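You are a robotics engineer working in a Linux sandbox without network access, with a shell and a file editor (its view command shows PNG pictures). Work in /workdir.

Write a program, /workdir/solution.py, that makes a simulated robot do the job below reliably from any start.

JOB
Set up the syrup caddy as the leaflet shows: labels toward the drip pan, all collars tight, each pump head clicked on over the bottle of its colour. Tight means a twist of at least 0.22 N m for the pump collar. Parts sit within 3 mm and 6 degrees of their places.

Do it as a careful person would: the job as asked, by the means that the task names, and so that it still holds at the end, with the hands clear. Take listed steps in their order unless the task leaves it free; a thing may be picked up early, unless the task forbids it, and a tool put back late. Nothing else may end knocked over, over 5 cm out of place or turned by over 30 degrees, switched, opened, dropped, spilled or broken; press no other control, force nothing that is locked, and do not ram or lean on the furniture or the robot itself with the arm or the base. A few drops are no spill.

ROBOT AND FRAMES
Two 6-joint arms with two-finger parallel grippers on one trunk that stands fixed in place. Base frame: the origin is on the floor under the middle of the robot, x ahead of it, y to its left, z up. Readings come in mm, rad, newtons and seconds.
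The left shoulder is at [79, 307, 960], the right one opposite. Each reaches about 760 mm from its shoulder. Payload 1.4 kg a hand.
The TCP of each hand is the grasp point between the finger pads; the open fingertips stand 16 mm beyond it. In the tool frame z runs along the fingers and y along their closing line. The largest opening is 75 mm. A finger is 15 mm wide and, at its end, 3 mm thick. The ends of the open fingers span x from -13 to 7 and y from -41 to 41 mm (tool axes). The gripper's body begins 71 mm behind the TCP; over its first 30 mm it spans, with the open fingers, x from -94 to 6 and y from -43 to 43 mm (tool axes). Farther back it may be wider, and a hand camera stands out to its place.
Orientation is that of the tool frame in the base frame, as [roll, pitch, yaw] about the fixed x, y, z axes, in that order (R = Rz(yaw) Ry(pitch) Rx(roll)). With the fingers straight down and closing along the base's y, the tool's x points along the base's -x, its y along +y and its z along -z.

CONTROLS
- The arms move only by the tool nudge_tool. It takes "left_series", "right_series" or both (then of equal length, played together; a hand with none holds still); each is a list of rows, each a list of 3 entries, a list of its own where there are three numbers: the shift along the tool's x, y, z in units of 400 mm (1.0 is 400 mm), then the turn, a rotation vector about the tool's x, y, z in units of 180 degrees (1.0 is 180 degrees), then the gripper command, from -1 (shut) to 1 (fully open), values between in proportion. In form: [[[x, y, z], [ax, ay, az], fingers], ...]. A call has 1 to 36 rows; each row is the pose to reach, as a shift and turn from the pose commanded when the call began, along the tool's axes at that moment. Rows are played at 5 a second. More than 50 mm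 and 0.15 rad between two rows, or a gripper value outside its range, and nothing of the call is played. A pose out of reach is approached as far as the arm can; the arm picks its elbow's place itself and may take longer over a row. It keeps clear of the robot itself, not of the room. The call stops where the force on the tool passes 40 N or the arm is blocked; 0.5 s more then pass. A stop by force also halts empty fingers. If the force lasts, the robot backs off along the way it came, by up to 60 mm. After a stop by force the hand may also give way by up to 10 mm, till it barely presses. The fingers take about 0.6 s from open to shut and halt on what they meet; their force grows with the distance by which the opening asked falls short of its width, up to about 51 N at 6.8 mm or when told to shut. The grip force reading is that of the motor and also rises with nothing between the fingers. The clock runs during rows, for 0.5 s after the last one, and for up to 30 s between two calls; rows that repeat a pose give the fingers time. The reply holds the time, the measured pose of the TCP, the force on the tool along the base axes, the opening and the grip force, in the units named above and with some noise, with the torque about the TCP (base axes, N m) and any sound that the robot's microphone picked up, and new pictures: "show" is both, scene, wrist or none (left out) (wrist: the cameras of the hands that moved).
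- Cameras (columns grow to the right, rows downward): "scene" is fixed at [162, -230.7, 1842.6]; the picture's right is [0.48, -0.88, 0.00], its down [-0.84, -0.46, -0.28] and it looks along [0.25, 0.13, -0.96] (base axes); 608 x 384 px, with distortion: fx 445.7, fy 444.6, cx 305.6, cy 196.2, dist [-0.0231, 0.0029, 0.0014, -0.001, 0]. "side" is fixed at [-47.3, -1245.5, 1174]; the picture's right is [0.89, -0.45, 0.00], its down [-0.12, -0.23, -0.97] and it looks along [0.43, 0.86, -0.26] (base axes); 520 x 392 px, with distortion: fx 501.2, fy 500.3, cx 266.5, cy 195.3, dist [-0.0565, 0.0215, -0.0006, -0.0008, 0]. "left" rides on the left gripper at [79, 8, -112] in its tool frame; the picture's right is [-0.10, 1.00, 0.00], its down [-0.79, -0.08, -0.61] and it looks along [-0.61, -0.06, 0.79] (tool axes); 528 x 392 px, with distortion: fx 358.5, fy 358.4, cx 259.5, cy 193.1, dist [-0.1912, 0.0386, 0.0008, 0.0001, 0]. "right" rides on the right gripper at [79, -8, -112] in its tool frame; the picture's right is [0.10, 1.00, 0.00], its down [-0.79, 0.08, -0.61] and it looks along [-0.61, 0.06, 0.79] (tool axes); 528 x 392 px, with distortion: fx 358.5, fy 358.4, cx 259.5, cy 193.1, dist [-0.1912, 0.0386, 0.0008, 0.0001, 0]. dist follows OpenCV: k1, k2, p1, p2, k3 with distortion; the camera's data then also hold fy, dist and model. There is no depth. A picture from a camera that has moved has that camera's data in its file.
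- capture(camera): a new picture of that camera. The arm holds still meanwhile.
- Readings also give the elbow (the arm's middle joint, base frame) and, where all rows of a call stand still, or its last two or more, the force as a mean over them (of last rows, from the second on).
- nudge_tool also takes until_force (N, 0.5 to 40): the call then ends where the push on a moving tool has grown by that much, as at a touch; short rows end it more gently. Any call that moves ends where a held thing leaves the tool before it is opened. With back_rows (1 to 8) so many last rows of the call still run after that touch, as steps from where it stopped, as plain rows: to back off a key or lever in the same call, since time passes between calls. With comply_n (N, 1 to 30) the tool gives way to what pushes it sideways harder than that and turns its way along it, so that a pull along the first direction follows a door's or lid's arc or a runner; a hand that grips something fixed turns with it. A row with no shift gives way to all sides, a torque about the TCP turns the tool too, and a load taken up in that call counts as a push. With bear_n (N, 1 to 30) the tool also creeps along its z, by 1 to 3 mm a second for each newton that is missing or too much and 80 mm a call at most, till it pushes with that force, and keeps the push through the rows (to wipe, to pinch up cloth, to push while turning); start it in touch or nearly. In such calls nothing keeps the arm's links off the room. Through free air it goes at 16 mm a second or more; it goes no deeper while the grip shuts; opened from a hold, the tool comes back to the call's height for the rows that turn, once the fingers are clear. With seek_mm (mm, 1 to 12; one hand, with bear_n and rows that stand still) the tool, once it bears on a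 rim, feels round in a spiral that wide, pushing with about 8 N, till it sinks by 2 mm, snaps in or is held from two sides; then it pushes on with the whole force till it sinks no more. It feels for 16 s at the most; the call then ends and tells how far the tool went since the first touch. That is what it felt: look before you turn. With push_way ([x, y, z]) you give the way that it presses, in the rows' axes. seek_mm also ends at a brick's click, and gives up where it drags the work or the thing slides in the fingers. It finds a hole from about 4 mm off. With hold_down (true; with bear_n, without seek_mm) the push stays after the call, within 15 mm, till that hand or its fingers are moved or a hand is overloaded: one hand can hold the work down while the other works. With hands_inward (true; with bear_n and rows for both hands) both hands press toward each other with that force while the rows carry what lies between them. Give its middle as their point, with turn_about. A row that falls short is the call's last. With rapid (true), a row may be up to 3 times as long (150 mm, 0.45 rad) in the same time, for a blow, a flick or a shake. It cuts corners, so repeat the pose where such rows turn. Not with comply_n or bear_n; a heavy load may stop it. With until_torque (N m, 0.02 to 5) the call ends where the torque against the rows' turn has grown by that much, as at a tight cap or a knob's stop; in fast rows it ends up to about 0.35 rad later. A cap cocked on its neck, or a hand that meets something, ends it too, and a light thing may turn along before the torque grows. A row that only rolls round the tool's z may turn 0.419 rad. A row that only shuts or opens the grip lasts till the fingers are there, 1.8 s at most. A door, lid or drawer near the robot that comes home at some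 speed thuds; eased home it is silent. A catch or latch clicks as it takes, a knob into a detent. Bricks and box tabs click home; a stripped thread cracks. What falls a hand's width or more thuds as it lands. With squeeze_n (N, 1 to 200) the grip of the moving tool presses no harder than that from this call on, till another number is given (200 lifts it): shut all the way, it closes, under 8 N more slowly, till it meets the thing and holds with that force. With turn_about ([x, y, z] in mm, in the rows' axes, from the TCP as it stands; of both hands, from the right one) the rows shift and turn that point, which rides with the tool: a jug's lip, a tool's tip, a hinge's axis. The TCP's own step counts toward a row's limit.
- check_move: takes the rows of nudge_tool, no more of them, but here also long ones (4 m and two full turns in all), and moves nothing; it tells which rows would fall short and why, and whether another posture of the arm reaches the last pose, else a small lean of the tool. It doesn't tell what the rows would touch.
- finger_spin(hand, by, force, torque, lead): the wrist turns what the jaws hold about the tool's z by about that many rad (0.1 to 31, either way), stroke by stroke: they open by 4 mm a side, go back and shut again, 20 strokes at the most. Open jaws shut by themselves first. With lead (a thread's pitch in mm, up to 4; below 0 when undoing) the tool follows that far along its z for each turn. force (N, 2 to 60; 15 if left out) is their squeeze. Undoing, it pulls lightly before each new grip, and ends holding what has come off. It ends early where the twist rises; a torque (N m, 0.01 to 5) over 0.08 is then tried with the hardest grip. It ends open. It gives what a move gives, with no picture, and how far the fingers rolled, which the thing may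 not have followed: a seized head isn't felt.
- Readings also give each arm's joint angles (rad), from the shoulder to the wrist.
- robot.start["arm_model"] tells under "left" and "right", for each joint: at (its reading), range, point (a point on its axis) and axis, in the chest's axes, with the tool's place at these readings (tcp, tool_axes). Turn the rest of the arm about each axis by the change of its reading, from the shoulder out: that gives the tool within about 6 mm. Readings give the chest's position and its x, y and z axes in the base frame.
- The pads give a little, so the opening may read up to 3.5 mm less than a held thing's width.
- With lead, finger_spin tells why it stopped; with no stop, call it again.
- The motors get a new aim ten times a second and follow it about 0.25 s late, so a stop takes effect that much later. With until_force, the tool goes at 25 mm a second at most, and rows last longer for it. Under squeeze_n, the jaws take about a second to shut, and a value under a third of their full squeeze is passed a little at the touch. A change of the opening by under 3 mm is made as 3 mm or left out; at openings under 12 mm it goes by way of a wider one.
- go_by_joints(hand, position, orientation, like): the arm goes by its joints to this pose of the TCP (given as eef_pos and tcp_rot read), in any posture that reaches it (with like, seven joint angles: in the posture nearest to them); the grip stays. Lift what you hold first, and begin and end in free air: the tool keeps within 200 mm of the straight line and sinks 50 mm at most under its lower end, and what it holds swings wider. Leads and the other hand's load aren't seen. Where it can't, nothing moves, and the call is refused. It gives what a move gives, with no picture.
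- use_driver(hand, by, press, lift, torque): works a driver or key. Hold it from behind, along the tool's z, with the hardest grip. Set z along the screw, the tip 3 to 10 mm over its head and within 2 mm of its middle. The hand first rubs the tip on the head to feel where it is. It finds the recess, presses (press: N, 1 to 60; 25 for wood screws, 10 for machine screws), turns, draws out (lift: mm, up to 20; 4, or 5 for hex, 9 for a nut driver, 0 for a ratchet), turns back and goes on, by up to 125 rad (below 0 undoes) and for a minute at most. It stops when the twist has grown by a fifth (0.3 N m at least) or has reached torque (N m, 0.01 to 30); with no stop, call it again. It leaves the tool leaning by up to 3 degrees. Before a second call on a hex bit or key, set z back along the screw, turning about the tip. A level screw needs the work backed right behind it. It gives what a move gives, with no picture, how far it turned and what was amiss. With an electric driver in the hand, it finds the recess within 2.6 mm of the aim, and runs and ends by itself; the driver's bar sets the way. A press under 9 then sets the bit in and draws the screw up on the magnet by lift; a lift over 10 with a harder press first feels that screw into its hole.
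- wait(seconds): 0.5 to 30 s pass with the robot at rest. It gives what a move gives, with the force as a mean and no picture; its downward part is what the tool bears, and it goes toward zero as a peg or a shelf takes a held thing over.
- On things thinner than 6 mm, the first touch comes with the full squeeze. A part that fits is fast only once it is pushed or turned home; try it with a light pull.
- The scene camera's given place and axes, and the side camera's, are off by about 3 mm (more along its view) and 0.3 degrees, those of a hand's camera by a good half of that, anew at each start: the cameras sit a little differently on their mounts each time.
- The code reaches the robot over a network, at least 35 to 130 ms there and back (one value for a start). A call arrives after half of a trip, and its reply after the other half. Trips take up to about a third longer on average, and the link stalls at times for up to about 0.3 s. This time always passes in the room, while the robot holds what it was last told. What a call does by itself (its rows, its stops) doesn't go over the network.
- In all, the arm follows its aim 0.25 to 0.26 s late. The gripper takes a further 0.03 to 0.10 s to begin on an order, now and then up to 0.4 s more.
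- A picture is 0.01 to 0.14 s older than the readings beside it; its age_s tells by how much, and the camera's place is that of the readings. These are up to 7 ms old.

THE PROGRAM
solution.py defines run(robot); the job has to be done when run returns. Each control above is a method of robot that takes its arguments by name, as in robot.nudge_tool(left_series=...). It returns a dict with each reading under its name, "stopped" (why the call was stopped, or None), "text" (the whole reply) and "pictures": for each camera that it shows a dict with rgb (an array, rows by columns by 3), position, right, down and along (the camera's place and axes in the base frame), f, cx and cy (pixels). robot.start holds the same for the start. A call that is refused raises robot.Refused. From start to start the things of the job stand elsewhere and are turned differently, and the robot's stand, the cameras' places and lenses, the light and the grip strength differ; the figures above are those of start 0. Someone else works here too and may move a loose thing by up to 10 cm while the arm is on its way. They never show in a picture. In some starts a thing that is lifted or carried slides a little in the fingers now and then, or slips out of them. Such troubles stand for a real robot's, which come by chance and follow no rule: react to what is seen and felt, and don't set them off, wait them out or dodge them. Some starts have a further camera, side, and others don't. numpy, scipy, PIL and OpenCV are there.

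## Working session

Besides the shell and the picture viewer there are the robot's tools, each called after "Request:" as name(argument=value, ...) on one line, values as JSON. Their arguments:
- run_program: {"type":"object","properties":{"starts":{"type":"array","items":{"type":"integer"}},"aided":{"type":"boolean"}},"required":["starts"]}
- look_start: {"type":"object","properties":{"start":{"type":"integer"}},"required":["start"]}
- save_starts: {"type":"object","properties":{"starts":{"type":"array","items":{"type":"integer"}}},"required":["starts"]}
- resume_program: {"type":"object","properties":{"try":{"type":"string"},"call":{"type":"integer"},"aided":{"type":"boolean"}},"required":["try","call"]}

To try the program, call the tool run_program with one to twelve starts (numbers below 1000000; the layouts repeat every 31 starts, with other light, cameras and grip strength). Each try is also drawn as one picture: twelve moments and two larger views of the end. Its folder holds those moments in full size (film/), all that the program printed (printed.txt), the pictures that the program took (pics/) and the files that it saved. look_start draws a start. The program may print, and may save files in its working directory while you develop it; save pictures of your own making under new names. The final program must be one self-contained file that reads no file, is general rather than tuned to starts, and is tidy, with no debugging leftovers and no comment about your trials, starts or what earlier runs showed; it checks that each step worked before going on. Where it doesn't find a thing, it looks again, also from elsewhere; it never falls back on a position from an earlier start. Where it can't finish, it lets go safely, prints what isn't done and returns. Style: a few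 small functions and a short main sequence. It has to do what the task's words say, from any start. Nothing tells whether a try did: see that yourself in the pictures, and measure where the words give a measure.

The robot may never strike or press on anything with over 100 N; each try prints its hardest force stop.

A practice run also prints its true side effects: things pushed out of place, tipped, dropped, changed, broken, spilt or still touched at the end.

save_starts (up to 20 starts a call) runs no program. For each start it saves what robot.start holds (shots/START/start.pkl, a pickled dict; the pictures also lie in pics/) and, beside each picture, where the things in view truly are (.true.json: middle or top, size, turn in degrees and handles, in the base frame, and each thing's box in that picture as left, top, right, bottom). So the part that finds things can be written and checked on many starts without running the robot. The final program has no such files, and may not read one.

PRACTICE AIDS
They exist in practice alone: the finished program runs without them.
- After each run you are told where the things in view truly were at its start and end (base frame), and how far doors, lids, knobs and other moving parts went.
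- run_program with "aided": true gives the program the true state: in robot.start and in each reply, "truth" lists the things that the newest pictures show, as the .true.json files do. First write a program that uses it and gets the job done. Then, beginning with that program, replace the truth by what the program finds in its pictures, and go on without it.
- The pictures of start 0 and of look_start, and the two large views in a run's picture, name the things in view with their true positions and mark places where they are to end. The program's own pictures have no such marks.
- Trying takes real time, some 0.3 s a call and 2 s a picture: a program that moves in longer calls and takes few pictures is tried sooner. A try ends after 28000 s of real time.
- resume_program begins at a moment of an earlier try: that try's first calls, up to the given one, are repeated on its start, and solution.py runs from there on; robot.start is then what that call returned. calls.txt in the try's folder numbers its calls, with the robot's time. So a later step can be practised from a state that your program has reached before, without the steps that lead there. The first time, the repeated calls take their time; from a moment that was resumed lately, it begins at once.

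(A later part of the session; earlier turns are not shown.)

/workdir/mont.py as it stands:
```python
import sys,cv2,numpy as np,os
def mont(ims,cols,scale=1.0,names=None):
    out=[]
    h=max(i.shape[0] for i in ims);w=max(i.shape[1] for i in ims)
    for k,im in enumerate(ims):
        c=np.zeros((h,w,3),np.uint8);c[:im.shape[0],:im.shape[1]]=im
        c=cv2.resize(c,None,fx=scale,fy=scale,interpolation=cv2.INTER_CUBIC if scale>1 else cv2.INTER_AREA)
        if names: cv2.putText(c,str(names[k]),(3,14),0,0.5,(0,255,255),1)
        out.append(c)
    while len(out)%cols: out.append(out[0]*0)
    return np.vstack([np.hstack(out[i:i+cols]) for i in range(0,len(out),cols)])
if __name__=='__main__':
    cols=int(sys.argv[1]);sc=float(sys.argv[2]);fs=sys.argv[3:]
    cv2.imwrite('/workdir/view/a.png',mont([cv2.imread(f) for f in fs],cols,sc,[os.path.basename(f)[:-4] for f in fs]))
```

Request:
run_program(starts=[2,4,6,8,13,14,16,21,27,30,22,11], aided=true)

```text
start 2: the program ran to its end; ended at 24 s after 13 calls; force stops 0; side effects: none; picture: runs/018_start2/film.png
truly, at the start (base frame, mm): syrup caddy middle [544.0, -139.0, 761.0], turned -87.0 degrees; yellow syrup bottle middle [586.0, 64.0, 803.0], turned -144.0 degrees; syrup pump middle [409.0, -343.0, 819.0], turned -105.0 degrees; red syrup bottle middle [541.0, 153.0, 803.0], turned -41.0 degrees; syrup pump middle [466.0, -359.0, 819.0], turned -105.0 degrees; blue syrup bottle middle [343.0, 218.0, 803.0], turned 108.0 degrees; syrup pump middle [524.0, -374.0, 819.0], turned -105.0 degrees; steel drip pan middle [375.0, -152.0, 749.0], turned -121.0 degrees; pump collar middle [482.0, 256.0, 748.0], turned 78.0 degrees; yellow pump head middle [522.0, 327.0, 752.0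], turned -174.0 degrees; pump collar middle [433.0, 84.0, 748.0], turned 116.0 degrees; red pump head middle [611.0, 240.0, 752.0], turned -156.0 degrees; pump collar middle [427.0, 7.0, 748.0], turned 93.0 degrees; blue pump head middle [435.0, 172.0, 752.0], turned 80.0 degrees; white welcome box right lid wing middle [394.0, 462.0, 741.0], turned to 0.0 degrees (shut 90.0, open 0.0); white welcome box right back ear middle [385.0, 576.0, 741.0], turned to 0.0 degrees (shut 90.0, open 0.0)
truly, at the end (base frame, mm): syrup caddy middle [544.0, -139.0, 761.0], turned -87.0 degrees; yellow syrup bottle middle [586.0, 64.0, 803.0], turned -144.0 degrees; syrup pump middle [409.0, -343.0, 819.0], turned -105.0 degrees; red syrup bottle middle [541.0, 153.0, 803.0], turned -41.0 degrees; syrup pump middle [466.0, -359.0, 819.0], turned -105.0 degrees; blue syrup bottle middle [343.0, 218.0, 803.0], turned 108.0 degrees; syrup pump middle [524.0, -374.0, 819.0], turned -105.0 degrees; steel drip pan middle [375.0, -152.0, 749.0], turned -121.0 degrees; pump collar middle [482.0, 256.0, 748.0], turned 78.0 degrees; yellow pump head middle [522.0, 327.0, 752.0], turned -174.0 degrees; pump collar middle [433.0, 84.0, 748.0], turned 116.0 degrees; red pump head middle [611.0, 240.0, 752.0], turned -156.0 degrees; pump collar middle [427.0, 7.0, 748.0], turned 93.0 degrees; blue pump head middle [435.0, 172.0, 752.0], turned 80.0 degrees; pump rack middle [466.0, -359.0, 796.0], turned -15.0 degrees; white welcome box right lid wing middle [394.0, 462.0, 741.0], turned to 0.0 degrees (shut 90.0, open 0.0)
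truly, parts that move: white welcome box right lid wing turns from 90 (shut) to 0 (open) degrees: 0 at the start, 0 to 0 on the way, 0 at the end; white welcome box right back ear turns from 90 (shut) to 0 (open) degrees: 0 at the start, 0 to 0 on the way, 0 at the end; white welcome box lid flap turns from 90 (shut) to 0 (open) degrees: 0 at the start, 0 to 0 on the way, 0 at the end

start 4: the program ran to its end; ended at 25 s after 13 calls; force stops 0; side effects: none; picture: runs/018_start4/film.png
truly, at the start (base frame, mm): syrup caddy middle [499.0, -119.0, 761.0], turned -101.0 degrees; yellow syrup bottle middle [409.0, 219.0, 803.0], turned -174.0 degrees; syrup pump middle [363.0, -379.0, 819.0], turned -82.0 degrees; red syrup bottle middle [547.0, 164.0, 803.0], turned -4.0 degrees; syrup pump middle [422.0, -370.0, 819.0], turned -82.0 degrees; blue syrup bottle middle [550.0, 321.0, 803.0], turned 85.0 degrees; syrup pump middle [482.0, -361.0, 819.0], turned -82.0 degrees; steel drip pan middle [316.0, -208.0, 749.0], turned 50.0 degrees; pump collar middle [349.0, 309.0, 748.0], turned -3.0 degrees; yellow pump head middle [304.0, 114.0, 752.0], turned -48.0 degrees; pump collar middle [301.0, 198.0, 748.0], turned 67.0 degrees; red pump head middle [417.0, 60.0, 752.0], turned 5.0 degrees; pump collar middle [341.0, -73.0, 748.0], turned -38.0 degrees; blue pump head middle [437.0, 291.0, 752.0], turned 17.0 degrees; white welcome box right lid wing middle [344.0, 462.0, 741.0], turned to 0.0 degrees (shut 90.0, open 0.0); white welcome box right back ear middle [335.0, 576.0, 741.0], turned to 0.0 degrees (shut 90.0, open 0.0)
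truly, at the end (base frame, mm): syrup caddy middle [499.0, -119.0, 761.0], turned -101.0 degrees; yellow syrup bottle middle [409.0, 219.0, 803.0], turned -174.0 degrees; syrup pump middle [363.0, -379.0, 819.0], turned -82.0 degrees; red syrup bottle middle [547.0, 164.0, 803.0], turned -4.0 degrees; syrup pump middle [422.0, -370.0, 819.0], turned -82.0 degrees; blue syrup bottle middle [550.0, 321.0, 803.0], turned 85.0 degrees; syrup pump middle [482.0, -361.0, 819.0], turned -82.0 degrees; steel drip pan middle [316.0, -208.0, 749.0], turned 50.0 degrees; pump collar middle [349.0, 309.0, 748.0], turned -3.0 degrees; yellow pump head middle [304.0, 114.0, 752.0], turned -48.0 degrees; pump collar middle [301.0, 198.0, 748.0], turned 67.0 degrees; red pump head middle [417.0, 60.0, 752.0], turned 5.0 degrees; pump collar middle [341.0, -73.0, 748.0], turned -38.0 degrees; blue pump head middle [437.0, 291.0, 752.0], turned 17.0 degrees; pump rack middle [422.0, -370.0, 796.0], turned 8.0 degrees; white welcome box right lid wing middle [344.0, 462.0, 741.0], turned to 0.0 degrees (shut 90.0, open 0.0)
truly, parts that move: white welcome box right lid wing turns from 90 (shut) to 0 (open) degrees: 0 at the start, 0 to 0 on the way, 0 at the end; white welcome box right back ear turns from 90 (shut) to 0 (open) degrees: 0 at the start, 0 to 0 on the way, 0 at the end; white welcome box lid flap turns from 90 (shut) to 0 (open) degrees: 0 at the start, 0 to 0 on the way, 0 at the end

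start 6: the program ran to its end; ended at 25 s after 13 calls; force stops 0; side effects: none; picture: runs/018_start6/film.png
truly, at the start (base frame, mm): syrup caddy middle [514.0, -160.0, 761.0], turned -90.0 degrees; yellow syrup bottle middle [520.0, 53.0, 803.0], turned -72.0 degrees; syrup pump middle [377.0, -340.0, 819.0], turned -92.0 degrees; red syrup bottle middle [418.0, 216.0, 803.0], turned 56.0 degrees; syrup pump middle [437.0, -342.0, 819.0], turned -92.0 degrees; blue syrup bottle middle [320.0, 139.0, 803.0], turned 87.0 degrees; syrup pump middle [497.0, -345.0, 819.0], turned -92.0 degrees; steel drip pan middle [362.0, -113.0, 749.0], turned 66.0 degrees; pump collar middle [391.0, 293.0, 748.0], turned 0.0 degrees; yellow pump head middle [406.0, 72.0, 752.0], turned 25.0 degrees; pump collar middle [520.0, 179.0, 748.0], turned -177.0 degrees; red pump head middle [298.0, 53.0, 752.0], turned -73.0 degrees; pump collar middle [252.0, -110.0, 748.0], turned 123.0 degrees; blue pump head middle [322.0, 290.0, 752.0], turned 1.0 degrees; white welcome box right lid wing middle [344.0, 462.0, 741.0], turned to 0.0 degrees (shut 90.0, open 0.0); white welcome box right back ear middle [335.0, 576.0, 741.0], turned to 0.0 degrees (shut 90.0, open 0.0)
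truly, at the end (base frame, mm): syrup caddy middle [514.0, -160.0, 761.0], turned -90.0 degrees; yellow syrup bottle middle [520.0, 53.0, 803.0], turned -72.0 degrees; syrup pump middle [377.0, -340.0, 819.0], turned -92.0 degrees; red syrup bottle middle [418.0, 216.0, 803.0], turned 56.0 degrees; syrup pump middle [437.0, -342.0, 819.0], turned -92.0 degrees; blue syrup bottle middle [320.0, 139.0, 803.0], turned 87.0 degrees; syrup pump middle [497.0, -345.0, 819.0], turned -92.0 degrees; steel drip pan middle [362.0, -113.0, 749.0], turned 66.0 degrees; pump collar middle [391.0, 293.0, 748.0], turned 0.0 degrees; yellow pump head middle [406.0, 72.0, 752.0], turned 25.0 degrees; pump collar middle [520.0, 179.0, 748.0], turned -177.0 degrees; red pump head middle [298.0, 53.0, 752.0], turned -73.0 degrees; pump collar middle [252.0, -110.0, 748.0], turned 123.0 degrees; blue pump head middle [322.0, 290.0, 752.0], turned 1.0 degrees; pump rack middle [437.0, -342.0, 796.0], turned -2.0 degrees; white welcome box right lid wing middle [344.0, 462.0, 741.0], turned to 0.0 degrees (shut 90.0, open 0.0)
truly, parts that move: white welcome box right lid wing turns from 90 (shut) to 0 (open) degrees: 0 at the start, 0 to 0 on the way, 0 at the end; white welcome box right back ear turns from 90 (shut) to 0 (open) degrees: 0 at the start, 0 to 0 on the way, 0 at the end; white welcome box lid flap turns from 90 (shut) to 0 (open) degrees: 0 at the start, 0 to 0 on the way, 0 at the end

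start 8: the program ran to its end; ended at 28 s after 13 calls; force stops 0; side effects: none; picture: runs/018_start8/film.png
truly, at the start (base frame, mm): syrup caddy middle [500.0, -273.0, 761.0], turned -94.0 degrees; yellow syrup bottle middle [284.0, 240.0, 803.0], turned -128.0 degrees; syrup pump middle [416.0, -469.0, 819.0], turned -97.0 degrees; red syrup bottle middle [545.0, 75.0, 803.0], turned -45.0 degrees; syrup pump middle [475.0, -477.0, 819.0], turned -97.0 degrees; blue syrup bottle middle [493.0, -43.0, 803.0], turned 160.0 degrees; syrup pump middle [535.0, -484.0, 819.0], turned -97.0 degrees; steel drip pan middle [339.0, -244.0, 749.0], turned 110.0 degrees; pump collar middle [307.0, -86.0, 748.0], turned 135.0 degrees; yellow pump head middle [271.0, -13.0, 752.0], turned -118.0 degrees; pump collar middle [392.0, 30.0, 748.0], turned -178.0 degrees; red pump head middle [418.0, -61.0, 752.0], turned -50.0 degrees; pump collar middle [377.0, 112.0, 748.0], turned 4.0 degrees; blue pump head middle [290.0, 114.0, 752.0], turned -65.0 degrees; pump rack middle [475.0, -477.0, 796.0], turned -7.0 degrees; white welcome box lid flap middle [445.0, 259.0, 741.0], turned to 0.0 degrees (shut 90.0, open 0.0)
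truly, at the end (base frame, mm): syrup caddy middle [500.0, -273.0, 761.0], turned -94.0 degrees; yellow syrup bottle middle [284.0, 240.0, 803.0], turned -128.0 degrees; syrup pump middle [416.0, -469.0, 819.0], turned -97.0 degrees; red syrup bottle middle [545.0, 75.0, 803.0], turned -45.0 degrees; syrup pump middle [475.0, -477.0, 819.0], turned -97.0 degrees; blue syrup bottle middle [493.0, -43.0, 803.0], turned 160.0 degrees; syrup pump middle [535.0, -484.0, 819.0], turned -97.0 degrees; steel drip pan middle [339.0, -244.0, 749.0], turned 110.0 degrees; pump collar middle [307.0, -86.0, 748.0], turned 135.0 degrees; yellow pump head middle [271.0, -13.0, 752.0], turned -118.0 degrees; pump collar middle [392.0, 30.0, 748.0], turned -178.0 degrees; red pump head middle [418.0, -61.0, 752.0], turned -50.0 degrees; pump collar middle [377.0, 112.0, 748.0], turned 4.0 degrees; blue pump head middle [290.0, 114.0, 752.0], turned -65.0 degrees; white welcome box right back ear middle [335.0, 476.0, 741.0], turned to 0.0 degrees (shut 90.0, open 0.0); white welcome box right side middle [335.0, 592.0, 741.0], turned to 0.0 degrees (shut 90.0, open 0.0)
truly, parts that move: white welcome box lid flap turns from 90 (shut) to 0 (open) degrees: 0 at the start, 0 to 0 on the way, 0 at the end; white welcome box right back ear turns from 90 (shut) to 0 (open) degrees: 0 at the start, 0 to 0 on the way, 0 at the end; white welcome box right side turns from 90 (shut) to 0 (open) degrees: 0 at the start, 0 to 0 on the way, 0 at the end; white welcome box right lid wing turns from 90 (shut) to 0 (open) degrees: 0 at the start, 0 to 0 on the way, 0 at the end

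start 13: the program ran to its end; ended at 25 s after 13 calls; force stops 0; side effects: none; picture: runs/018_start13/film.png
truly, at the start (base frame, mm): syrup caddy middle [539.0, -152.0, 761.0], turned 74.0 degrees; yellow syrup bottle middle [350.0, 144.0, 803.0], turned -148.0 degrees; syrup pump middle [464.0, -359.0, 819.0], turned -92.0 degrees; red syrup bottle middle [569.0, 255.0, 803.0], turned -85.0 degrees; syrup pump middle [524.0, -361.0, 819.0], turned -92.0 degrees; blue syrup bottle middle [542.0, 41.0, 803.0], turned 135.0 degrees; syrup pump middle [584.0, -364.0, 819.0], turned -92.0 degrees; steel drip pan middle [345.0, -266.0, 749.0], turned -97.0 degrees; pump collar middle [331.0, 234.0, 748.0], turned 53.0 degrees; yellow pump head middle [321.0, -74.0, 752.0], turned 129.0 degrees; pump collar middle [364.0, 346.0, 748.0], turned -148.0 degrees; red pump head middle [604.0, 159.0, 752.0], turned -121.0 degrees; pump collar middle [478.0, 177.0, 748.0], turned 92.0 degrees; blue pump head middle [488.0, 258.0, 752.0], turned -40.0 degrees; white welcome box right lid wing middle [394.0, 462.0, 741.0], turned to 0.0 degrees (shut 90.0, open 0.0); white welcome box right back ear middle [385.0, 576.0, 741.0], turned to 0.0 degrees (shut 90.0, open 0.0)
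truly, at the end (base frame, mm): syrup caddy middle [539.0, -152.0, 761.0], turned 74.0 degrees; yellow syrup bottle middle [350.0, 144.0, 803.0], turned -148.0 degrees; syrup pump middle [464.0, -359.0, 819.0], turned -92.0 degrees; red syrup bottle middle [569.0, 255.0, 803.0], turned -85.0 degrees; syrup pump middle [524.0, -361.0, 819.0], turned -92.0 degrees; blue syrup bottle middle [542.0, 41.0, 803.0], turned 135.0 degrees; syrup pump middle [584.0, -364.0, 819.0], turned -92.0 degrees; steel drip pan middle [345.0, -266.0, 749.0], turned -97.0 degrees; pump collar middle [331.0, 234.0, 748.0], turned 53.0 degrees; yellow pump head middle [321.0, -74.0, 752.0], turned 129.0 degrees; pump collar middle [364.0, 346.0, 748.0], turned -148.0 degrees; red pump head middle [604.0, 159.0, 752.0], turned -121.0 degrees; pump collar middle [478.0, 177.0, 748.0], turned 92.0 degrees; blue pump head middle [488.0, 258.0, 752.0], turned -40.0 degrees; pump rack middle [524.0, -361.0, 796.0], turned -2.0 degrees; white welcome box right lid wing middle [394.0, 462.0, 741.0], turned to 0.0 degrees (shut 90.0, open 0.0)
truly, parts that move: white welcome box right lid wing turns from 90 (shut) to 0 (open) degrees: 0 at the start, 0 to 0 on the way, 0 at the end; white welcome box right back ear turns from 90 (shut) to 0 (open) degrees: 0 at the start, 0 to 0 on the way, 0 at the end; white welcome box lid flap turns from 90 (shut) to 0 (open) degrees: 0 at the start, 0 to 0 on the way, 0 at the end

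start 14: the program ran to its end; ended at 25 s after 13 calls; force stops 0; side effects: none; picture: runs/018_start14/film.png
truly, at the start (base frame, mm): syrup caddy middle [588.0, -128.0, 761.0], turned -77.0 degrees; yellow syrup bottle middle [669.0, 61.0, 803.0], turned 91.0 degrees; syrup pump middle [435.0, -331.0, 819.0], turned -91.0 degrees; red syrup bottle middle [495.0, 129.0, 803.0], turned 104.0 degrees; syrup pump middle [495.0, -331.0, 819.0], turned -91.0 degrees; blue syrup bottle middle [395.0, 229.0, 803.0], turned -60.0 degrees; syrup pump middle [555.0, -332.0, 819.0], turned -91.0 degrees; steel drip pan middle [419.0, -70.0, 749.0], turned -91.0 degrees; pump collar middle [364.0, 81.0, 748.0], turned 116.0 degrees; yellow pump head middle [378.0, 322.0, 752.0], turned 103.0 degrees; pump collar middle [550.0, 200.0, 748.0], turned 166.0 degrees; red pump head middle [583.0, 125.0, 752.0], turned -40.0 degrees; pump collar middle [348.0, -28.0, 748.0], turned -152.0 degrees; blue pump head middle [481.0, 278.0, 752.0], turned 144.0 degrees; white welcome box right lid wing middle [444.0, 462.0, 741.0], turned to 0.0 degrees (shut 90.0, open 0.0); white welcome box right back ear middle [435.0, 576.0, 741.0], turned to 0.0 degrees (shut 90.0, open 0.0)
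truly, at the end (base frame, mm): syrup caddy middle [588.0, -128.0, 761.0], turned -77.0 degrees; yellow syrup bottle middle [669.0, 61.0, 803.0], turned 91.0 degrees; syrup pump middle [435.0, -331.0, 819.0], turned -91.0 degrees; red syrup bottle middle [495.0, 129.0, 803.0], turned 104.0 degrees; syrup pump middle [495.0, -331.0, 819.0], turned -91.0 degrees; blue syrup bottle middle [395.0, 229.0, 803.0], turned -60.0 degrees; syrup pump middle [555.0, -332.0, 819.0], turned -91.0 degrees; steel drip pan middle [419.0, -70.0, 749.0], turned -91.0 degrees; pump collar middle [364.0, 81.0, 748.0], turned 116.0 degrees; yellow pump head middle [378.0, 322.0, 752.0], turned 103.0 degrees; pump collar middle [550.0, 200.0, 748.0], turned 166.0 degrees; red pump head middle [583.0, 125.0, 752.0], turned -40.0 degrees; pump collar middle [348.0, -28.0, 748.0], turned -152.0 degrees; blue pump head middle [481.0, 278.0, 752.0], turned 144.0 degrees; pump rack middle [495.0, -331.0, 796.0], turned -1.0 degrees; white welcome box right lid wing middle [444.0, 462.0, 741.0], turned to 0.0 degrees (shut 90.0, open 0.0)
truly, parts that move: white welcome box right lid wing turns from 90 (shut) to 0 (open) degrees: 0 at the start, 0 to 0 on the way, 0 at the end; white welcome box right back ear turns from 90 (shut) to 0 (open) degrees: 0 at the start, 0 to 0 on the way, 0 at the end; white welcome box lid flap turns from 90 (shut) to 0 (open) degrees: 0 at the start, 0 to 0 on the way, 0 at the end

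start 16: the program ran to its end; ended at 56 s after 32 calls; force stops 0; side effects: none; picture: runs/018_start16/film.png
truly, at the start (base frame, mm): syrup caddy middle [547.0, -265.0, 761.0], turned -83.0 degrees; yellow syrup bottle middle [569.0, -43.0, 803.0], turned -104.0 degrees; syrup pump middle [468.0, -467.0, 819.0], turned -91.0 degrees; red syrup bottle middle [495.0, 157.0, 803.0], turned 89.0 degrees; syrup pump middle [528.0, -468.0, 819.0], turned -91.0 degrees; blue syrup bottle middle [492.0, -50.0, 803.0], turned 38.0 degrees; syrup pump middle [588.0, -470.0, 819.0], turned -91.0 degrees; steel drip pan middle [382.0, -158.0, 749.0], turned -71.0 degrees; pump collar middle [339.0, 221.0, 748.0], turned -31.0 degrees; yellow pump head middle [608.0, 58.0, 752.0], turned -3.0 degrees; pump collar middle [398.0, 7.0, 748.0], turned 110.0 degrees; red pump head middle [344.0, 99.0, 752.0], turned -94.0 degrees; pump collar middle [415.0, 199.0, 748.0], turned 157.0 degrees; blue pump head middle [455.0, 34.0, 752.0], turned -178.0 degrees; white welcome box right back ear middle [385.0, 476.0, 741.0], turned to 0.0 degrees (shut 90.0, open 0.0); white welcome box right lid wing middle [394.0, 362.0, 741.0], turned to 0.0 degrees (shut 90.0, open 0.0)
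truly, at the end (base frame, mm): syrup caddy middle [547.0, -265.0, 761.0], turned -83.0 degrees; yellow syrup bottle middle [569.0, -43.0, 803.0], turned -104.0 degrees; syrup pump middle [468.0, -467.0, 819.0], turned -91.0 degrees; red syrup bottle middle [495.0, 157.0, 803.0], turned 89.0 degrees; syrup pump middle [528.0, -468.0, 819.0], turned -91.0 degrees; blue syrup bottle middle [492.0, -50.0, 803.0], turned 38.0 degrees; syrup pump middle [588.0, -470.0, 819.0], turned -91.0 degrees; steel drip pan middle [382.0, -158.0, 749.0], turned -71.0 degrees; pump collar middle [339.0, 221.0, 748.0], turned -31.0 degrees; yellow pump head middle [608.0, 58.0, 752.0], turned -3.0 degrees; pump collar middle [398.0, 7.0, 748.0], turned 110.0 degrees; red pump head middle [344.0, 99.0, 752.0], turned -94.0 degrees; pump collar middle [415.0, 199.0, 748.0], turned 157.0 degrees; blue pump head middle [455.0, 34.0, 752.0], turned -178.0 degrees; white welcome box lid flap middle [495.0, 259.0, 741.0], turned to 0.0 degrees (shut 90.0, open 0.0); white welcome box right lid wing middle [394.0, 362.0, 741.0], turned to 0.0 degrees (shut 90.0, open 0.0)
truly, parts that move: white welcome box right back ear turns from 90 (shut) to 0 (open) degrees: 0 at the start, 0 to 0 on the way, 0 at the end; white welcome box right lid wing turns from 90 (shut) to 0 (open) degrees: 0 at the start, 0 to 0 on the way, 0 at the end; white welcome box right side turns from 90 (shut) to 0 (open) degrees: 0 at the start, 0 to 0 on the way, 0 at the end; white welcome box lid flap turns from 90 (shut) to 0 (open) degrees: 0 at the start, 0 to 0 on the way, 0 at the end

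start 21: the program ran to its end; ended at 25 s after 13 calls; force stops 0; side effects: none; picture: runs/018_start21/film.png
truly, at the start (base frame, mm): syrup caddy middle [555.0, -87.0, 761.0], turned 85.0 degrees; yellow syrup bottle middle [554.0, 101.0, 803.0], turned 23.0 degrees; syrup pump middle [439.0, -329.0, 819.0], turned -90.0 degrees; red syrup bottle middle [494.0, 227.0, 803.0], turned 101.0 degrees; syrup pump middle [499.0, -329.0, 819.0], turned -90.0 degrees; blue syrup bottle middle [393.0, 347.0, 803.0], turned -154.0 degrees; syrup pump middle [559.0, -329.0, 819.0], turned -90.0 degrees; steel drip pan middle [378.0, -81.0, 749.0], turned 59.0 degrees; pump collar middle [340.0, 239.0, 748.0], turned -33.0 degrees; yellow pump head middle [633.0, 107.0, 752.0], turned -179.0 degrees; pump collar middle [401.0, 112.0, 748.0], turned 70.0 degrees; red pump head middle [616.0, 181.0, 752.0], turned 0.0 degrees; pump collar middle [560.0, 232.0, 748.0], turned 170.0 degrees; blue pump head middle [322.0, 169.0, 752.0], turned 41.0 degrees; white welcome box right lid wing middle [394.0, 512.0, 741.0], turned to 0.0 degrees (shut 90.0, open 0.0); pump rack middle [499.0, -329.0, 796.0], turned 0.0 degrees
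truly, at the end (base frame, mm): syrup caddy middle [555.0, -87.0, 761.0], turned 85.0 degrees; yellow syrup bottle middle [554.0, 101.0, 803.0], turned 23.0 degrees; syrup pump middle [439.0, -329.0, 819.0], turned -90.0 degrees; red syrup bottle middle [494.0, 227.0, 803.0], turned 101.0 degrees; syrup pump middle [499.0, -329.0, 819.0], turned -90.0 degrees; blue syrup bottle middle [393.0, 347.0, 803.0], turned -154.0 degrees; syrup pump middle [559.0, -329.0, 819.0], turned -90.0 degrees; steel drip pan middle [378.0, -81.0, 749.0], turned 59.0 degrees; pump collar middle [340.0, 239.0, 748.0], turned -33.0 degrees; yellow pump head middle [633.0, 107.0, 752.0], turned -179.0 degrees; pump collar middle [401.0, 112.0, 748.0], turned 70.0 degrees; red pump head middle [616.0, 181.0, 752.0], turned 0.0 degrees; pump collar middle [560.0, 232.0, 748.0], turned 170.0 degrees; blue pump head middle [322.0, 169.0, 752.0], turned 41.0 degrees; pump rack middle [499.0, -329.0, 796.0], turned 0.0 degrees; white welcome box right lid wing middle [394.0, 512.0, 741.0], turned to 0.0 degrees (shut 90.0, open 0.0)
truly, parts that move: white welcome box right lid wing turns from 90 (shut) to 0 (open) degrees: 0 at the start, 0 to 0 on the way, 0 at the end; white welcome box right back ear turns from 90 (shut) to 0 (open) degrees: 0 at the start, 0 to 0 on the way, 0 at the end; white welcome box lid flap turns from 90 (shut) to 0 (open) degrees: 0 at the start, 0 to 0 on the way, 0 at the end

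start 27: the program ran to its end; ended at 30 s after 15 calls; force stops 0; side effects: none; picture: runs/018_start27/film.png
truly, at the start (base frame, mm): syrup caddy middle [481.0, -83.0, 761.0], turned -90.0 degrees; yellow syrup bottle middle [439.0, 270.0, 803.0], turned -4.0 degrees; syrup pump middle [397.0, -334.0, 819.0], turned -89.0 degrees; red syrup bottle middle [513.0, 249.0, 803.0], turned 100.0 degrees; syrup pump middle [457.0, -333.0, 819.0], turned -89.0 degrees; blue syrup bottle middle [597.0, 86.0, 803.0], turned 69.0 degrees; syrup pump middle [517.0, -332.0, 819.0], turned -89.0 degrees; steel drip pan middle [344.0, -56.0, 749.0], turned 68.0 degrees; pump collar middle [386.0, 362.0, 748.0], turned 20.0 degrees; yellow pump head middle [355.0, 114.0, 752.0], turned -170.0 degrees; pump collar middle [520.0, 341.0, 748.0], turned -91.0 degrees; red pump head middle [420.0, 110.0, 752.0], turned -44.0 degrees; pump collar middle [527.0, 137.0, 748.0], turned 114.0 degrees; blue pump head middle [412.0, 194.0, 752.0], turned -65.0 degrees; pump rack middle [457.0, -333.0, 796.0], turned 1.0 degrees; white welcome box lid flap middle [495.0, 409.0, 741.0], turned to 0.0 degrees (shut 90.0, open 0.0)
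truly, at the end (base frame, mm): syrup caddy middle [481.0, -83.0, 761.0], turned -90.0 degrees; yellow syrup bottle middle [439.0, 270.0, 803.0], turned -4.0 degrees; syrup pump middle [397.0, -334.0, 819.0], turned -89.0 degrees; red syrup bottle middle [513.0, 249.0, 803.0], turned 100.0 degrees; syrup pump middle [457.0, -333.0, 819.0], turned -89.0 degrees; blue syrup bottle middle [597.0, 86.0, 803.0], turned 69.0 degrees; syrup pump middle [517.0, -332.0, 819.0], turned -89.0 degrees; steel drip pan middle [344.0, -56.0, 749.0], turned 68.0 degrees; pump collar middle [386.0, 362.0, 748.0], turned 20.0 degrees; yellow pump head middle [355.0, 114.0, 752.0], turned -170.0 degrees; pump collar middle [520.0, 341.0, 748.0], turned -91.0 degrees; red pump head middle [420.0, 110.0, 752.0], turned -44.0 degrees; pump collar middle [527.0, 137.0, 748.0], turned 114.0 degrees; blue pump head middle [412.0, 194.0, 752.0], turned -65.0 degrees; white welcome box right lid wing middle [394.0, 512.0, 741.0], turned to 0.0 degrees (shut 90.0, open 0.0); white welcome box right back ear middle [385.0, 626.0, 741.0], turned to 0.0 degrees (shut 90.0, open 0.0)
truly, parts that move: white welcome box lid flap turns from 90 (shut) to 0 (open) degrees: 0 at the start, 0 to 0 on the way, 0 at the end; white welcome box right lid wing turns from 90 (shut) to 0 (open) degrees: 0 at the start, 0 to 0 on the way, 0 at the end; white welcome box right back ear turns from 90 (shut) to 0 (open) degrees: 0 at the start, 0 to 0 on the way, 0 at the end

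start 30: the program ran to its end; ended at 306 s after 182 calls; force stops 0; side effects: none; picture: runs/018_start30/film.png
truly, at the start (base frame, mm): syrup caddy middle [474.0, -371.0, 761.0], turned -78.0 degrees; yellow syrup bottle middle [520.0, -140.0, 803.0], turned 49.0 degrees; syrup pump middle [420.0, -550.0, 819.0], turned -90.0 degrees; red syrup bottle middle [561.0, 113.0, 803.0], turned 162.0 degrees; syrup pump middle [480.0, -550.0, 819.0], turned -90.0 degrees; blue syrup bottle middle [284.0, -240.0, 803.0], turned 30.0 degrees; syrup pump middle [540.0, -550.0, 819.0], turned -90.0 degrees; steel drip pan middle [318.0, -411.0, 749.0], turned -92.0 degrees; pump collar middle [271.0, -97.0, 748.0], turned -155.0 degrees; yellow pump head middle [408.0, -30.0, 752.0], turned 35.0 degrees; pump collar middle [252.0, 123.0, 748.0], turned 77.0 degrees; red pump head middle [531.0, -3.0, 752.0], turned -134.0 degrees; pump collar middle [390.0, 65.0, 748.0], turned 12.0 degrees; blue pump head middle [281.0, -8.0, 752.0], turned 60.0 degrees; white welcome box right back ear middle [335.0, 376.0, 741.0], turned to 0.0 degrees (shut 90.0, open 0.0); white welcome box right side middle [335.0, 492.0, 741.0], turned to 0.0 degrees (shut 90.0, open 0.0)
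truly, at the end (base frame, mm): syrup caddy middle [474.0, -371.0, 761.0], turned -78.0 degrees; yellow syrup bottle middle [520.0, -140.0, 803.0], turned 49.0 degrees; syrup pump middle [420.0, -550.0, 819.0], turned -90.0 degrees; red syrup bottle middle [561.0, 113.0, 803.0], turned 162.0 degrees; syrup pump middle [480.0, -550.0, 819.0], turned -90.0 degrees; blue syrup bottle middle [284.0, -240.0, 803.0], turned 30.0 degrees; syrup pump middle [540.0, -550.0, 819.0], turned -90.0 degrees; steel drip pan middle [318.0, -411.0, 749.0], turned -92.0 degrees; pump collar middle [271.0, -97.0, 748.0], turned -155.0 degrees; yellow pump head middle [408.0, -30.0, 752.0], turned 35.0 degrees; pump collar middle [252.0, 123.0, 748.0], turned 77.0 degrees; red pump head middle [531.0, -3.0, 752.0], turned -134.0 degrees; pump collar middle [390.0, 65.0, 748.0], turned 12.0 degrees; blue pump head middle [281.0, -8.0, 752.0], turned 60.0 degrees; white welcome box right back ear middle [335.0, 376.0, 741.0], turned to 0.0 degrees (shut 90.0, open 0.0); white welcome box back wall middle [445.0, 376.0, 741.0], turned to -0.0 degrees (shut 90.0, open 0.0)
truly, parts that move: white welcome box right back ear turns from 90 (shut) to 0 (open) degrees: 0 at the start, 0 to 0 on the way, 0 at the end; white welcome box right side turns from 90 (shut) to 0 (open) degrees: 0 at the start, 0 to 0 on the way, 0 at the end; white welcome box right lid wing turns from 90 (shut) to 0 (open) degrees: 0 at the start, 0 to 0 on the way, 0 at the end; white welcome box lid flap turns from 90 (shut) to 0 (open) degrees: 0 at the start, 0 to 0 on the way, 0 at the end; white welcome box back wall turns from 90 (shut) to 0 (open) degrees: -0 at the start, -0 to -0 on the way, -0 at the end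; white welcome box lid turns from 90 (shut) to 0 (open) degrees: 0 at the start, 0 to 0 on the way, 0 at the end
survey: the rack is nowhere to be seen
survey: the rack is nowhere to be seen
survey: the rack is nowhere to be seen
survey: the rack is nowhere to be seen
survey: the rack is nowhere to be seen

start 22: the program ran to its end; ended at 24 s after 13 calls; force stops 0; side effects: none; picture: runs/018_start22/film.png
truly, at the start (base frame, mm): syrup caddy middle [561.0, -66.0, 761.0], turned -92.0 degrees; yellow syrup bottle middle [417.0, 189.0, 803.0], turned -9.0 degrees; syrup pump middle [412.0, -277.0, 819.0], turned -86.0 degrees; red syrup bottle middle [551.0, 347.0, 803.0], turned -169.0 degrees; syrup pump middle [472.0, -272.0, 819.0], turned -86.0 degrees; blue syrup bottle middle [546.0, 161.0, 803.0], turned -118.0 degrees; syrup pump middle [532.0, -268.0, 819.0], turned -86.0 degrees; steel drip pan middle [447.0, 8.0, 749.0], turned -86.0 degrees; pump collar middle [423.0, 435.0, 748.0], turned 75.0 degrees; yellow pump head middle [371.0, -78.0, 752.0], turned -124.0 degrees; pump collar middle [463.0, 366.0, 748.0], turned 26.0 degrees; red pump head middle [515.0, 266.0, 752.0], turned -113.0 degrees; pump collar middle [362.0, 127.0, 748.0], turned 81.0 degrees; blue pump head middle [385.0, 266.0, 752.0], turned 175.0 degrees; pump rack middle [472.0, -272.0, 796.0], turned 4.0 degrees; white welcome box right lid wing middle [445.0, 562.0, 741.0], turned to 0.0 degrees (shut 90.0, open 0.0)
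truly, at the end (base frame, mm): syrup caddy middle [561.0, -66.0, 761.0], turned -92.0 degrees; yellow syrup bottle middle [417.0, 189.0, 803.0], turned -9.0 degrees; syrup pump middle [412.0, -277.0, 819.0], turned -86.0 degrees; red syrup bottle middle [551.0, 347.0, 803.0], turned -169.0 degrees; syrup pump middle [472.0, -272.0, 819.0], turned -86.0 degrees; blue syrup bottle middle [546.0, 161.0, 803.0], turned -118.0 degrees; syrup pump middle [532.0, -268.0, 819.0], turned -86.0 degrees; steel drip pan middle [447.0, 8.0, 749.0], turned -86.0 degrees; pump collar middle [423.0, 435.0, 748.0], turned 75.0 degrees; yellow pump head middle [371.0, -78.0, 752.0], turned -124.0 degrees; pump collar middle [463.0, 366.0, 748.0], turned 26.0 degrees; red pump head middle [515.0, 266.0, 752.0], turned -113.0 degrees; pump collar middle [362.0, 127.0, 748.0], turned 81.0 degrees; blue pump head middle [385.0, 266.0, 752.0], turned 175.0 degrees; pump rack middle [472.0, -272.0, 796.0], turned 4.0 degrees; white welcome box right lid wing middle [445.0, 562.0, 741.0], turned to 0.0 degrees (shut 90.0, open 0.0)
truly, parts that move: white welcome box right lid wing turns from 90 (shut) to 0 (open) degrees: 0 at the start, 0 to 0 on the way, 0 at the end; white welcome box right back ear turns from 90 (shut) to 0 (open) degrees: 0 at the start, 0 to 0 on the way, 0 at the end; white welcome box lid flap turns from 90 (shut) to 0 (open) degrees: 0 at the start, 0 to 0 on the way, 0 at the end

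start 11: the program ran to its end; ended at 25 s after 13 calls; force stops 0; side effects: none; picture: runs/018_start11/film.png
truly, at the start (base frame, mm): syrup caddy middle [617.0, -65.0, 761.0], turned -89.0 degrees; yellow syrup bottle middle [495.0, 114.0, 803.0], turned 42.0 degrees; syrup pump middle [444.0, -303.0, 819.0], turned -103.0 degrees; red syrup bottle middle [616.0, 280.0, 803.0], turned -97.0 degrees; syrup pump middle [502.0, -316.0, 819.0], turned -103.0 degrees; blue syrup bottle middle [414.0, 346.0, 803.0], turned -14.0 degrees; syrup pump middle [561.0, -329.0, 819.0], turned -103.0 degrees; steel drip pan middle [480.0, -126.0, 749.0], turned 90.0 degrees; pump collar middle [617.0, 355.0, 748.0], turned 178.0 degrees; yellow pump head middle [439.0, 266.0, 752.0], turned -9.0 degrees; pump collar middle [629.0, 201.0, 748.0], turned 10.0 degrees; red pump head middle [415.0, 25.0, 752.0], turned 154.0 degrees; pump collar middle [392.0, 122.0, 748.0], turned 87.0 degrees; blue pump head middle [543.0, 207.0, 752.0], turned -120.0 degrees; white welcome box right lid wing middle [444.0, 512.0, 741.0], turned to 0.0 degrees (shut 90.0, open 0.0); pump rack middle [502.0, -316.0, 796.0], turned -13.0 degrees
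truly, at the end (base frame, mm): syrup caddy middle [617.0, -65.0, 761.0], turned -89.0 degrees; yellow syrup bottle middle [495.0, 114.0, 803.0], turned 42.0 degrees; syrup pump middle [444.0, -303.0, 819.0], turned -103.0 degrees; red syrup bottle middle [616.0, 280.0, 803.0], turned -97.0 degrees; syrup pump middle [502.0, -316.0, 819.0], turned -103.0 degrees; blue syrup bottle middle [414.0, 346.0, 803.0], turned -14.0 degrees; syrup pump middle [561.0, -329.0, 819.0], turned -103.0 degrees; steel drip pan middle [480.0, -126.0, 749.0], turned 90.0 degrees; pump collar middle [617.0, 355.0, 748.0], turned 178.0 degrees; yellow pump head middle [439.0, 266.0, 752.0], turned -9.0 degrees; pump collar middle [629.0, 201.0, 748.0], turned 10.0 degrees; red pump head middle [415.0, 25.0, 752.0], turned 154.0 degrees; pump collar middle [392.0, 122.0, 748.0], turned 87.0 degrees; blue pump head middle [543.0, 207.0, 752.0], turned -120.0 degrees; pump rack middle [502.0, -316.0, 796.0], turned -13.0 degrees; white welcome box right lid wing middle [444.0, 512.0, 741.0], turned to 0.0 degrees (shut 90.0, open 0.0)
truly, parts that move: white welcome box right lid wing turns from 90 (shut) to 0 (open) degrees: 0 at the start, 0 to 0 on the way, 0 at the end; white welcome box right back ear turns from 90 (shut) to 0 (open) degrees: 0 at the start, 0 to 0 on the way, 0 at the end; white welcome box lid flap turns from 90 (shut) to 0 (open) degrees: 0 at the start, 0 to 0 on the way, 0 at the end
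```

```bash
cd /workdir && for s in 2 4 6 8 13 14 16 21 27 30 22 11; do echo "--- $s"; grep -E "find|cal |bounds|XX|==" runs/018_start$s/say.txt | cut -c1-170 | head -14; done; sed -n 1,40p runs/018_start4/say.txt | tail -18| cut -c1-170
```

```text
--- 2
[0 0s] == survey real 0 cpu 0
[7 14s] cal left [ -8.3   6.1  -2.2   3.7 -21.5 -32.2] [0.68, 0.75, 0.7, 0.77, 0.77, 0.83, 0.83]
[12 23s] cal right [ 17.8 -11.9   5.  -70.9  11.2   0.8] [0.63, 0.65, 0.34, 0.86, 0.87, 0.87, 0.75]
[12 23s] bounds [ 286. -600.] [676.7 600. ] (np.float64(-368.50558175610286), np.float64(350.2664202844355))
--- 4
[0 0s] == survey real 0 cpu 0
[3 6s]   find rack 1.01 [ 428.3 -368.7] was None None
[7 16s] cal left [  0.9   6.1  -3.6 -18.8  22.3 -15.5] [0.65, 0.7, 0.72, 0.78, 0.87]
[12 25s] cal right [  8.3  -4.4  -2.6 -36.8  16.6   7.6] [0.68, 0.74, 0.7, 0.78, 0.88, 0.8, 0.73]
[12 25s] bounds [ 202. -600.] [636.9 600. ] (np.float64(-377.61089277678576), np.float64(354.19812127812986))
--- 6
[0 0s] == survey real 0 cpu 0
[7 16s] cal left [ 11.   -2.5   2.9 -73.2  41.9 -61.2] [0.63, 0.67, 0.75, 0.84, 0.81]
[12 25s] cal right [ 3.9 11.3 -1.2 28.7 37.2 18.5] [0.69, 0.84, 0.6, 0.61, 0.71, 0.82, 0.55]
[12 25s] bounds [ 242. -600.] [650.6 600. ] (np.float64(-348.3099092255615), np.float64(333.3848348231097))
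--- 8
[0 0s] == survey real 0 cpu 0
[7 17s] cal left [  1.9  -0.2  -4.8 -27.2   9.5 -37.6] [0.43, 0.48, 0.74, 0.7, 0.62, 0.75, 0.83, 0.76, 0.78, 0.83]
[12 27s] cal right [-7.8  5.  -0.4 46.5 -3.9 28.6] [0.72, 0.86, 0.63, 0.73, 0.81, 0.89, 0.86, 0.87]
[12 27s] bounds [ 184.6 -600. ] [634.6 600. ] (np.float64(-481.1350940804413), np.float64(274.7172403272157))
--- 13
[0 0s] == survey real 0 cpu 0
[3 6s]   find rack 1.07 [ 518.2 -360.5] was None None
[7 16s] cal left [   9.6   -4.5    1.9   -0.4   41.1 -110.3] [0.74, 0.77, 0.65, 0.75, 0.86, 0.91, 0.74]
[12 25s] cal right [ 3.4  7.7 -4.3 63.8 26.   7.6] [0.77, 0.64, 0.69, 0.72, 0.72, 0.79]
[12 25s] bounds [ 213.4 -600. ] [663.4 600. ] (np.float64(-363.3244302787244), np.float64(378.62700698263944))
--- 14
[0 0s] == survey real 0 cpu 0
[7 15s] cal left [ -5.8  12.   -6.9   3.6 -11.8   4.6] [0.68, 0.74, 0.75, 0.79, 0.76, 0.81, 0.51]
[12 24s] cal right [ 13.9  -6.   -4.3 -88.4  -3.6  36.9] [0.61, 0.77, 0.47, 0.67, 0.58, 0.41, 0.85]
[12 24s] bounds [ 268. -600.] [718. 600.] (np.float64(-330.9386503358788), np.float64(350.1904719748271))
--- 16
[0 0s] == survey real 0 cpu 0
[3 5s]   find rack 1.09 [ 532.2 -470.2] was None None
[3 5s]   find yellow bottle 0 None was None None
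[7 16s] cal left [-0.8  5.2 -5.3 -0.2 12.2 10.4] [0.39, 0.58, 0.64, 0.64, 0.85, 0.83, 0.8, 0.82]
[12 25s] cal right [ -9.4  -0.5   0.1   7.3 -43.3 -13.4] [0.66, 0.74, 0.69, 0.65, 0.84, 0.69, 0.86, 0.76]
[14 28s]   find yellow bottle 0 None was None None
[16 31s]   find yellow bottle 0 None was None None
[18 34s]   find yellow bottle 0 None was None None
[20 37s]   find yellow bottle 0.78 [563.2 -55.4] was None None
[22 39s]   find yellow bottle 0 None was None None
[24 42s]   find yellow bottle 0 None was None None
[26 45s]   find yellow bottle 0 None was None None
[28 47s]   find blue head 0 None was [458.1  18.4] 0.25
[28 47s]   find yellow bottle 0 None was None None
--- 21
[0 0s] == survey real 0 cpu 0
[3 6s]   find rack 1.08 [ 502.4 -327.5] was None None
[3 6s]   find yellow head 1.06 [633.7  94.6] was None None
[7 15s] cal left [ -7.5  10.5  -1.4  33.    8.5 -18.5] [0.83, 0.67, 0.7, 0.57, 0.8]
[12 24s] cal right [ -5.    9.7   4.8  76.7  -1.5 -61.1] [0.83, 0.59, 0.78, 0.58, 0.86]
[12 24s] bounds [ 262. -600.] [687.6 600. ] (np.float64(-330.32674643828904), np.float64(378.2734137773469))
--- 27
[0 0s] == survey real 0 cpu 0
[3 5s]   find pan 0.89 [340.3 -60.4] was None None
[3 5s]   find yellow bottle 1.00 [436.5 265.4] was None None
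[7 15s] cal left [ -4.4   0.5   0.5  17.1 -10.2  29.3] [0.79, 0.74, 0.71, 0.88, 0.84, 0.75, 0.94, 0.86]
[12 25s] cal right [ -8.7  -4.1  11.4  88.3   5.7 -52.2] [0.83, 0.61, 0.67, 0.71, 0.86, 0.77, 0.91, 0.78]
[14 29s]   find pan 0.91 [331.6 -59.6] was None None
[14 29s] bounds [ 266. -600.] [609.8 600. ] (np.float64(-337.48943671216443), np.float64(388.30555030945436))
--- 30
[0 0s] == survey real 0 cpu 0
[3 5s]   find rack 0.58 [ 475.5 -539. ] was None None
[3 5s]   find pan 0.99 [ 314.4 -415.3] was None None
[3 5s]   find yellow bottle 1.01 [ 518.5 -146.7] was None None
[7 16s] cal left [  6.1  -1.1  -3.3 -39.1 -11.9  27.1] [0.69, 0.57, 0.61, 0.73, 0.74, 0.76, 0.76]
[12 25s] cal right [ -6.3   1.5  -2.5  14.6 -21.1 -29.3] [0.62, 0.75, 0.61, 0.77, 0.75, 0.83]
[14 28s]   find rack 0.78 [ 476.7 -554.8] was None None
[16 31s]   find rack 0 None was None None
[18 34s]   find rack 0 None was None None
[21 42s]   find rack 0 None was None None
[23 44s]   find rack 0 None was None None
[25 47s]   find rack 0 None was None None
[27 50s]   find rack 0 None was None None
[30 59s]   find rack 0 None was None None
--- 22
[0 0s] == survey real 0 cpu 0
[7 15s] cal left [ -2.3   8.6  -0.2  15.2   3.  -14. ] [0.72, 0.76, 0.68, 0.81, 0.89, 0.9]
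[12 24s] cal right [  8.7  -1.4   4.  -12.8  21.   44.5] [0.69, 0.87, 0.63, 0.92, 0.72, 0.8, 0.74]
[12 24s] bounds [ 242.6 -600. ] [692.6 600. ] (np.float64(-275.49222712997437), np.float64(467.01817323450405))
--- 11
[0 0s] == survey real 0 cpu 0
[3 6s]   find blue bottle 1.01 [404.2 353.7] was None None
[7 15s] cal left [ -5.1  -0.1   2.5 -68.5  -9.1  30. ] [0.52, 0.74, 0.7, 0.74, 0.68, 0.79, 0.86, 0.78, 0.83]
[12 25s] cal right [-3.   5.7  0.8 35.3  2.5 16. ] [0.72, 0.74, 0.71, 0.75, 0.71, 0.79, 0.89, 0.84]
[12 25s] bounds [ 287.5 -600. ] [737.5 600. ] (np.float64(-328.611241800389), np.float64(387.3905358393562))
[12 25s]      yellow bottle q=- true[409 219 803] z740 yaw-174 tilt0 e-t[ 7.3  3.8 -0. ] dyaw 4.6 [0. 0. 0. 0.]
[12 25s]      red bottle q=0.74 true[547 164 803] z740 yaw-4 tilt0 e-t[8.3 2.8 0.1] dyaw 1.2 [0. 0. 0. 0.]
[12 25s]      blue bottle q=- true[550 321 803] z740 yaw85 tilt0 e-t[ 8.2  3.2 -0.1] dyaw -2.0 [0. 0. 0. 0.]
[12 25s]      yellow head q=0.70 true[304 114 752] z740 yaw-48 tilt0 e-t[6.4 2.3 0.6] dyaw 0.1
[12 25s]      red head q=0.78 true[417  60 752] z740 yaw5 tilt0 e-t[6.6 2.2 0.4] dyaw 0.1
[12 25s]      blue head q=- true[437 291 752] z740 yaw17 tilt0 e-t[6.4 3.8 0.5] dyaw -0.6
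[12 25s]      collar q=0.88 true[341 -73 748] z740 yaw-38 tilt0 e-t[ 6.8  2.  -0.3]
[12 25s]      collar q=0.80 true[301 198 748] z740 yaw67 tilt0 e-t[ 6.4  3.3 -0.2]
[12 25s]      collar q=0.73 true[349 309 748] z740 yaw-3 tilt0 e-t[ 6.4  3.  -0.2]
[12 25s]      pump q=- true[ 363 -379  819] z752 yaw-82 tilt0 e-t[6.4 1.4 0.1]
[12 25s]      pump q=- true[ 422 -370  819] z752 yaw-82 tilt0 e-t[6.9 1.1 0.2]
[12 25s]      pump q=- true[ 482 -361  819] z752 yaw-82 tilt0 e-t[ 6.1  1.3 -0. ]
[12 25s] bounds [ 202. -600.] [636.9 600. ] (np.float64(-377.61089277678576), np.float64(354.19812127812986))
[13 25s]      caddy q=0.68 true[ 499 -119  761] z740 yaw-101 tilt0 e-t[7.4 2.  0. ] dyaw -0.2
[13 25s]      rack q=- true[ 422 -370  796] z740 yaw8 tilt0 e-t[ 6.8  1.4 -0. ] dyaw 0.5
[13 25s]      pan q=- true[ 316 -208  749] z740 yaw50 tilt0 e-t[5.3 1.4 0. ] dyaw -0.4
[13 25s]      yellow bottle q=- true[409 219 803] z740 yaw-174 tilt0 e-t[ 7.3  3.8 -0. ] dyaw 4.6 [0. 0. 0. 0.]
[13 25s]      red bottle q=0.74 true[547 164 803] z740 yaw-4 tilt0 e-t[8.3 2.8 0.1] dyaw 1.2 [0. 0. 0. 0.]
```

```bash
cd /workdir && python3 - <<'E'
import cv2,glob
from mont import mont
fs=[sorted(glob.glob('runs/018_start%d/o/*.jpg'%s))[0] for s in (30,16,27,8)]
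cv2.imwrite('view/a.png',mont([cv2.imread(f) for f in fs],2,.65))
E
```

```text
(no output)
```

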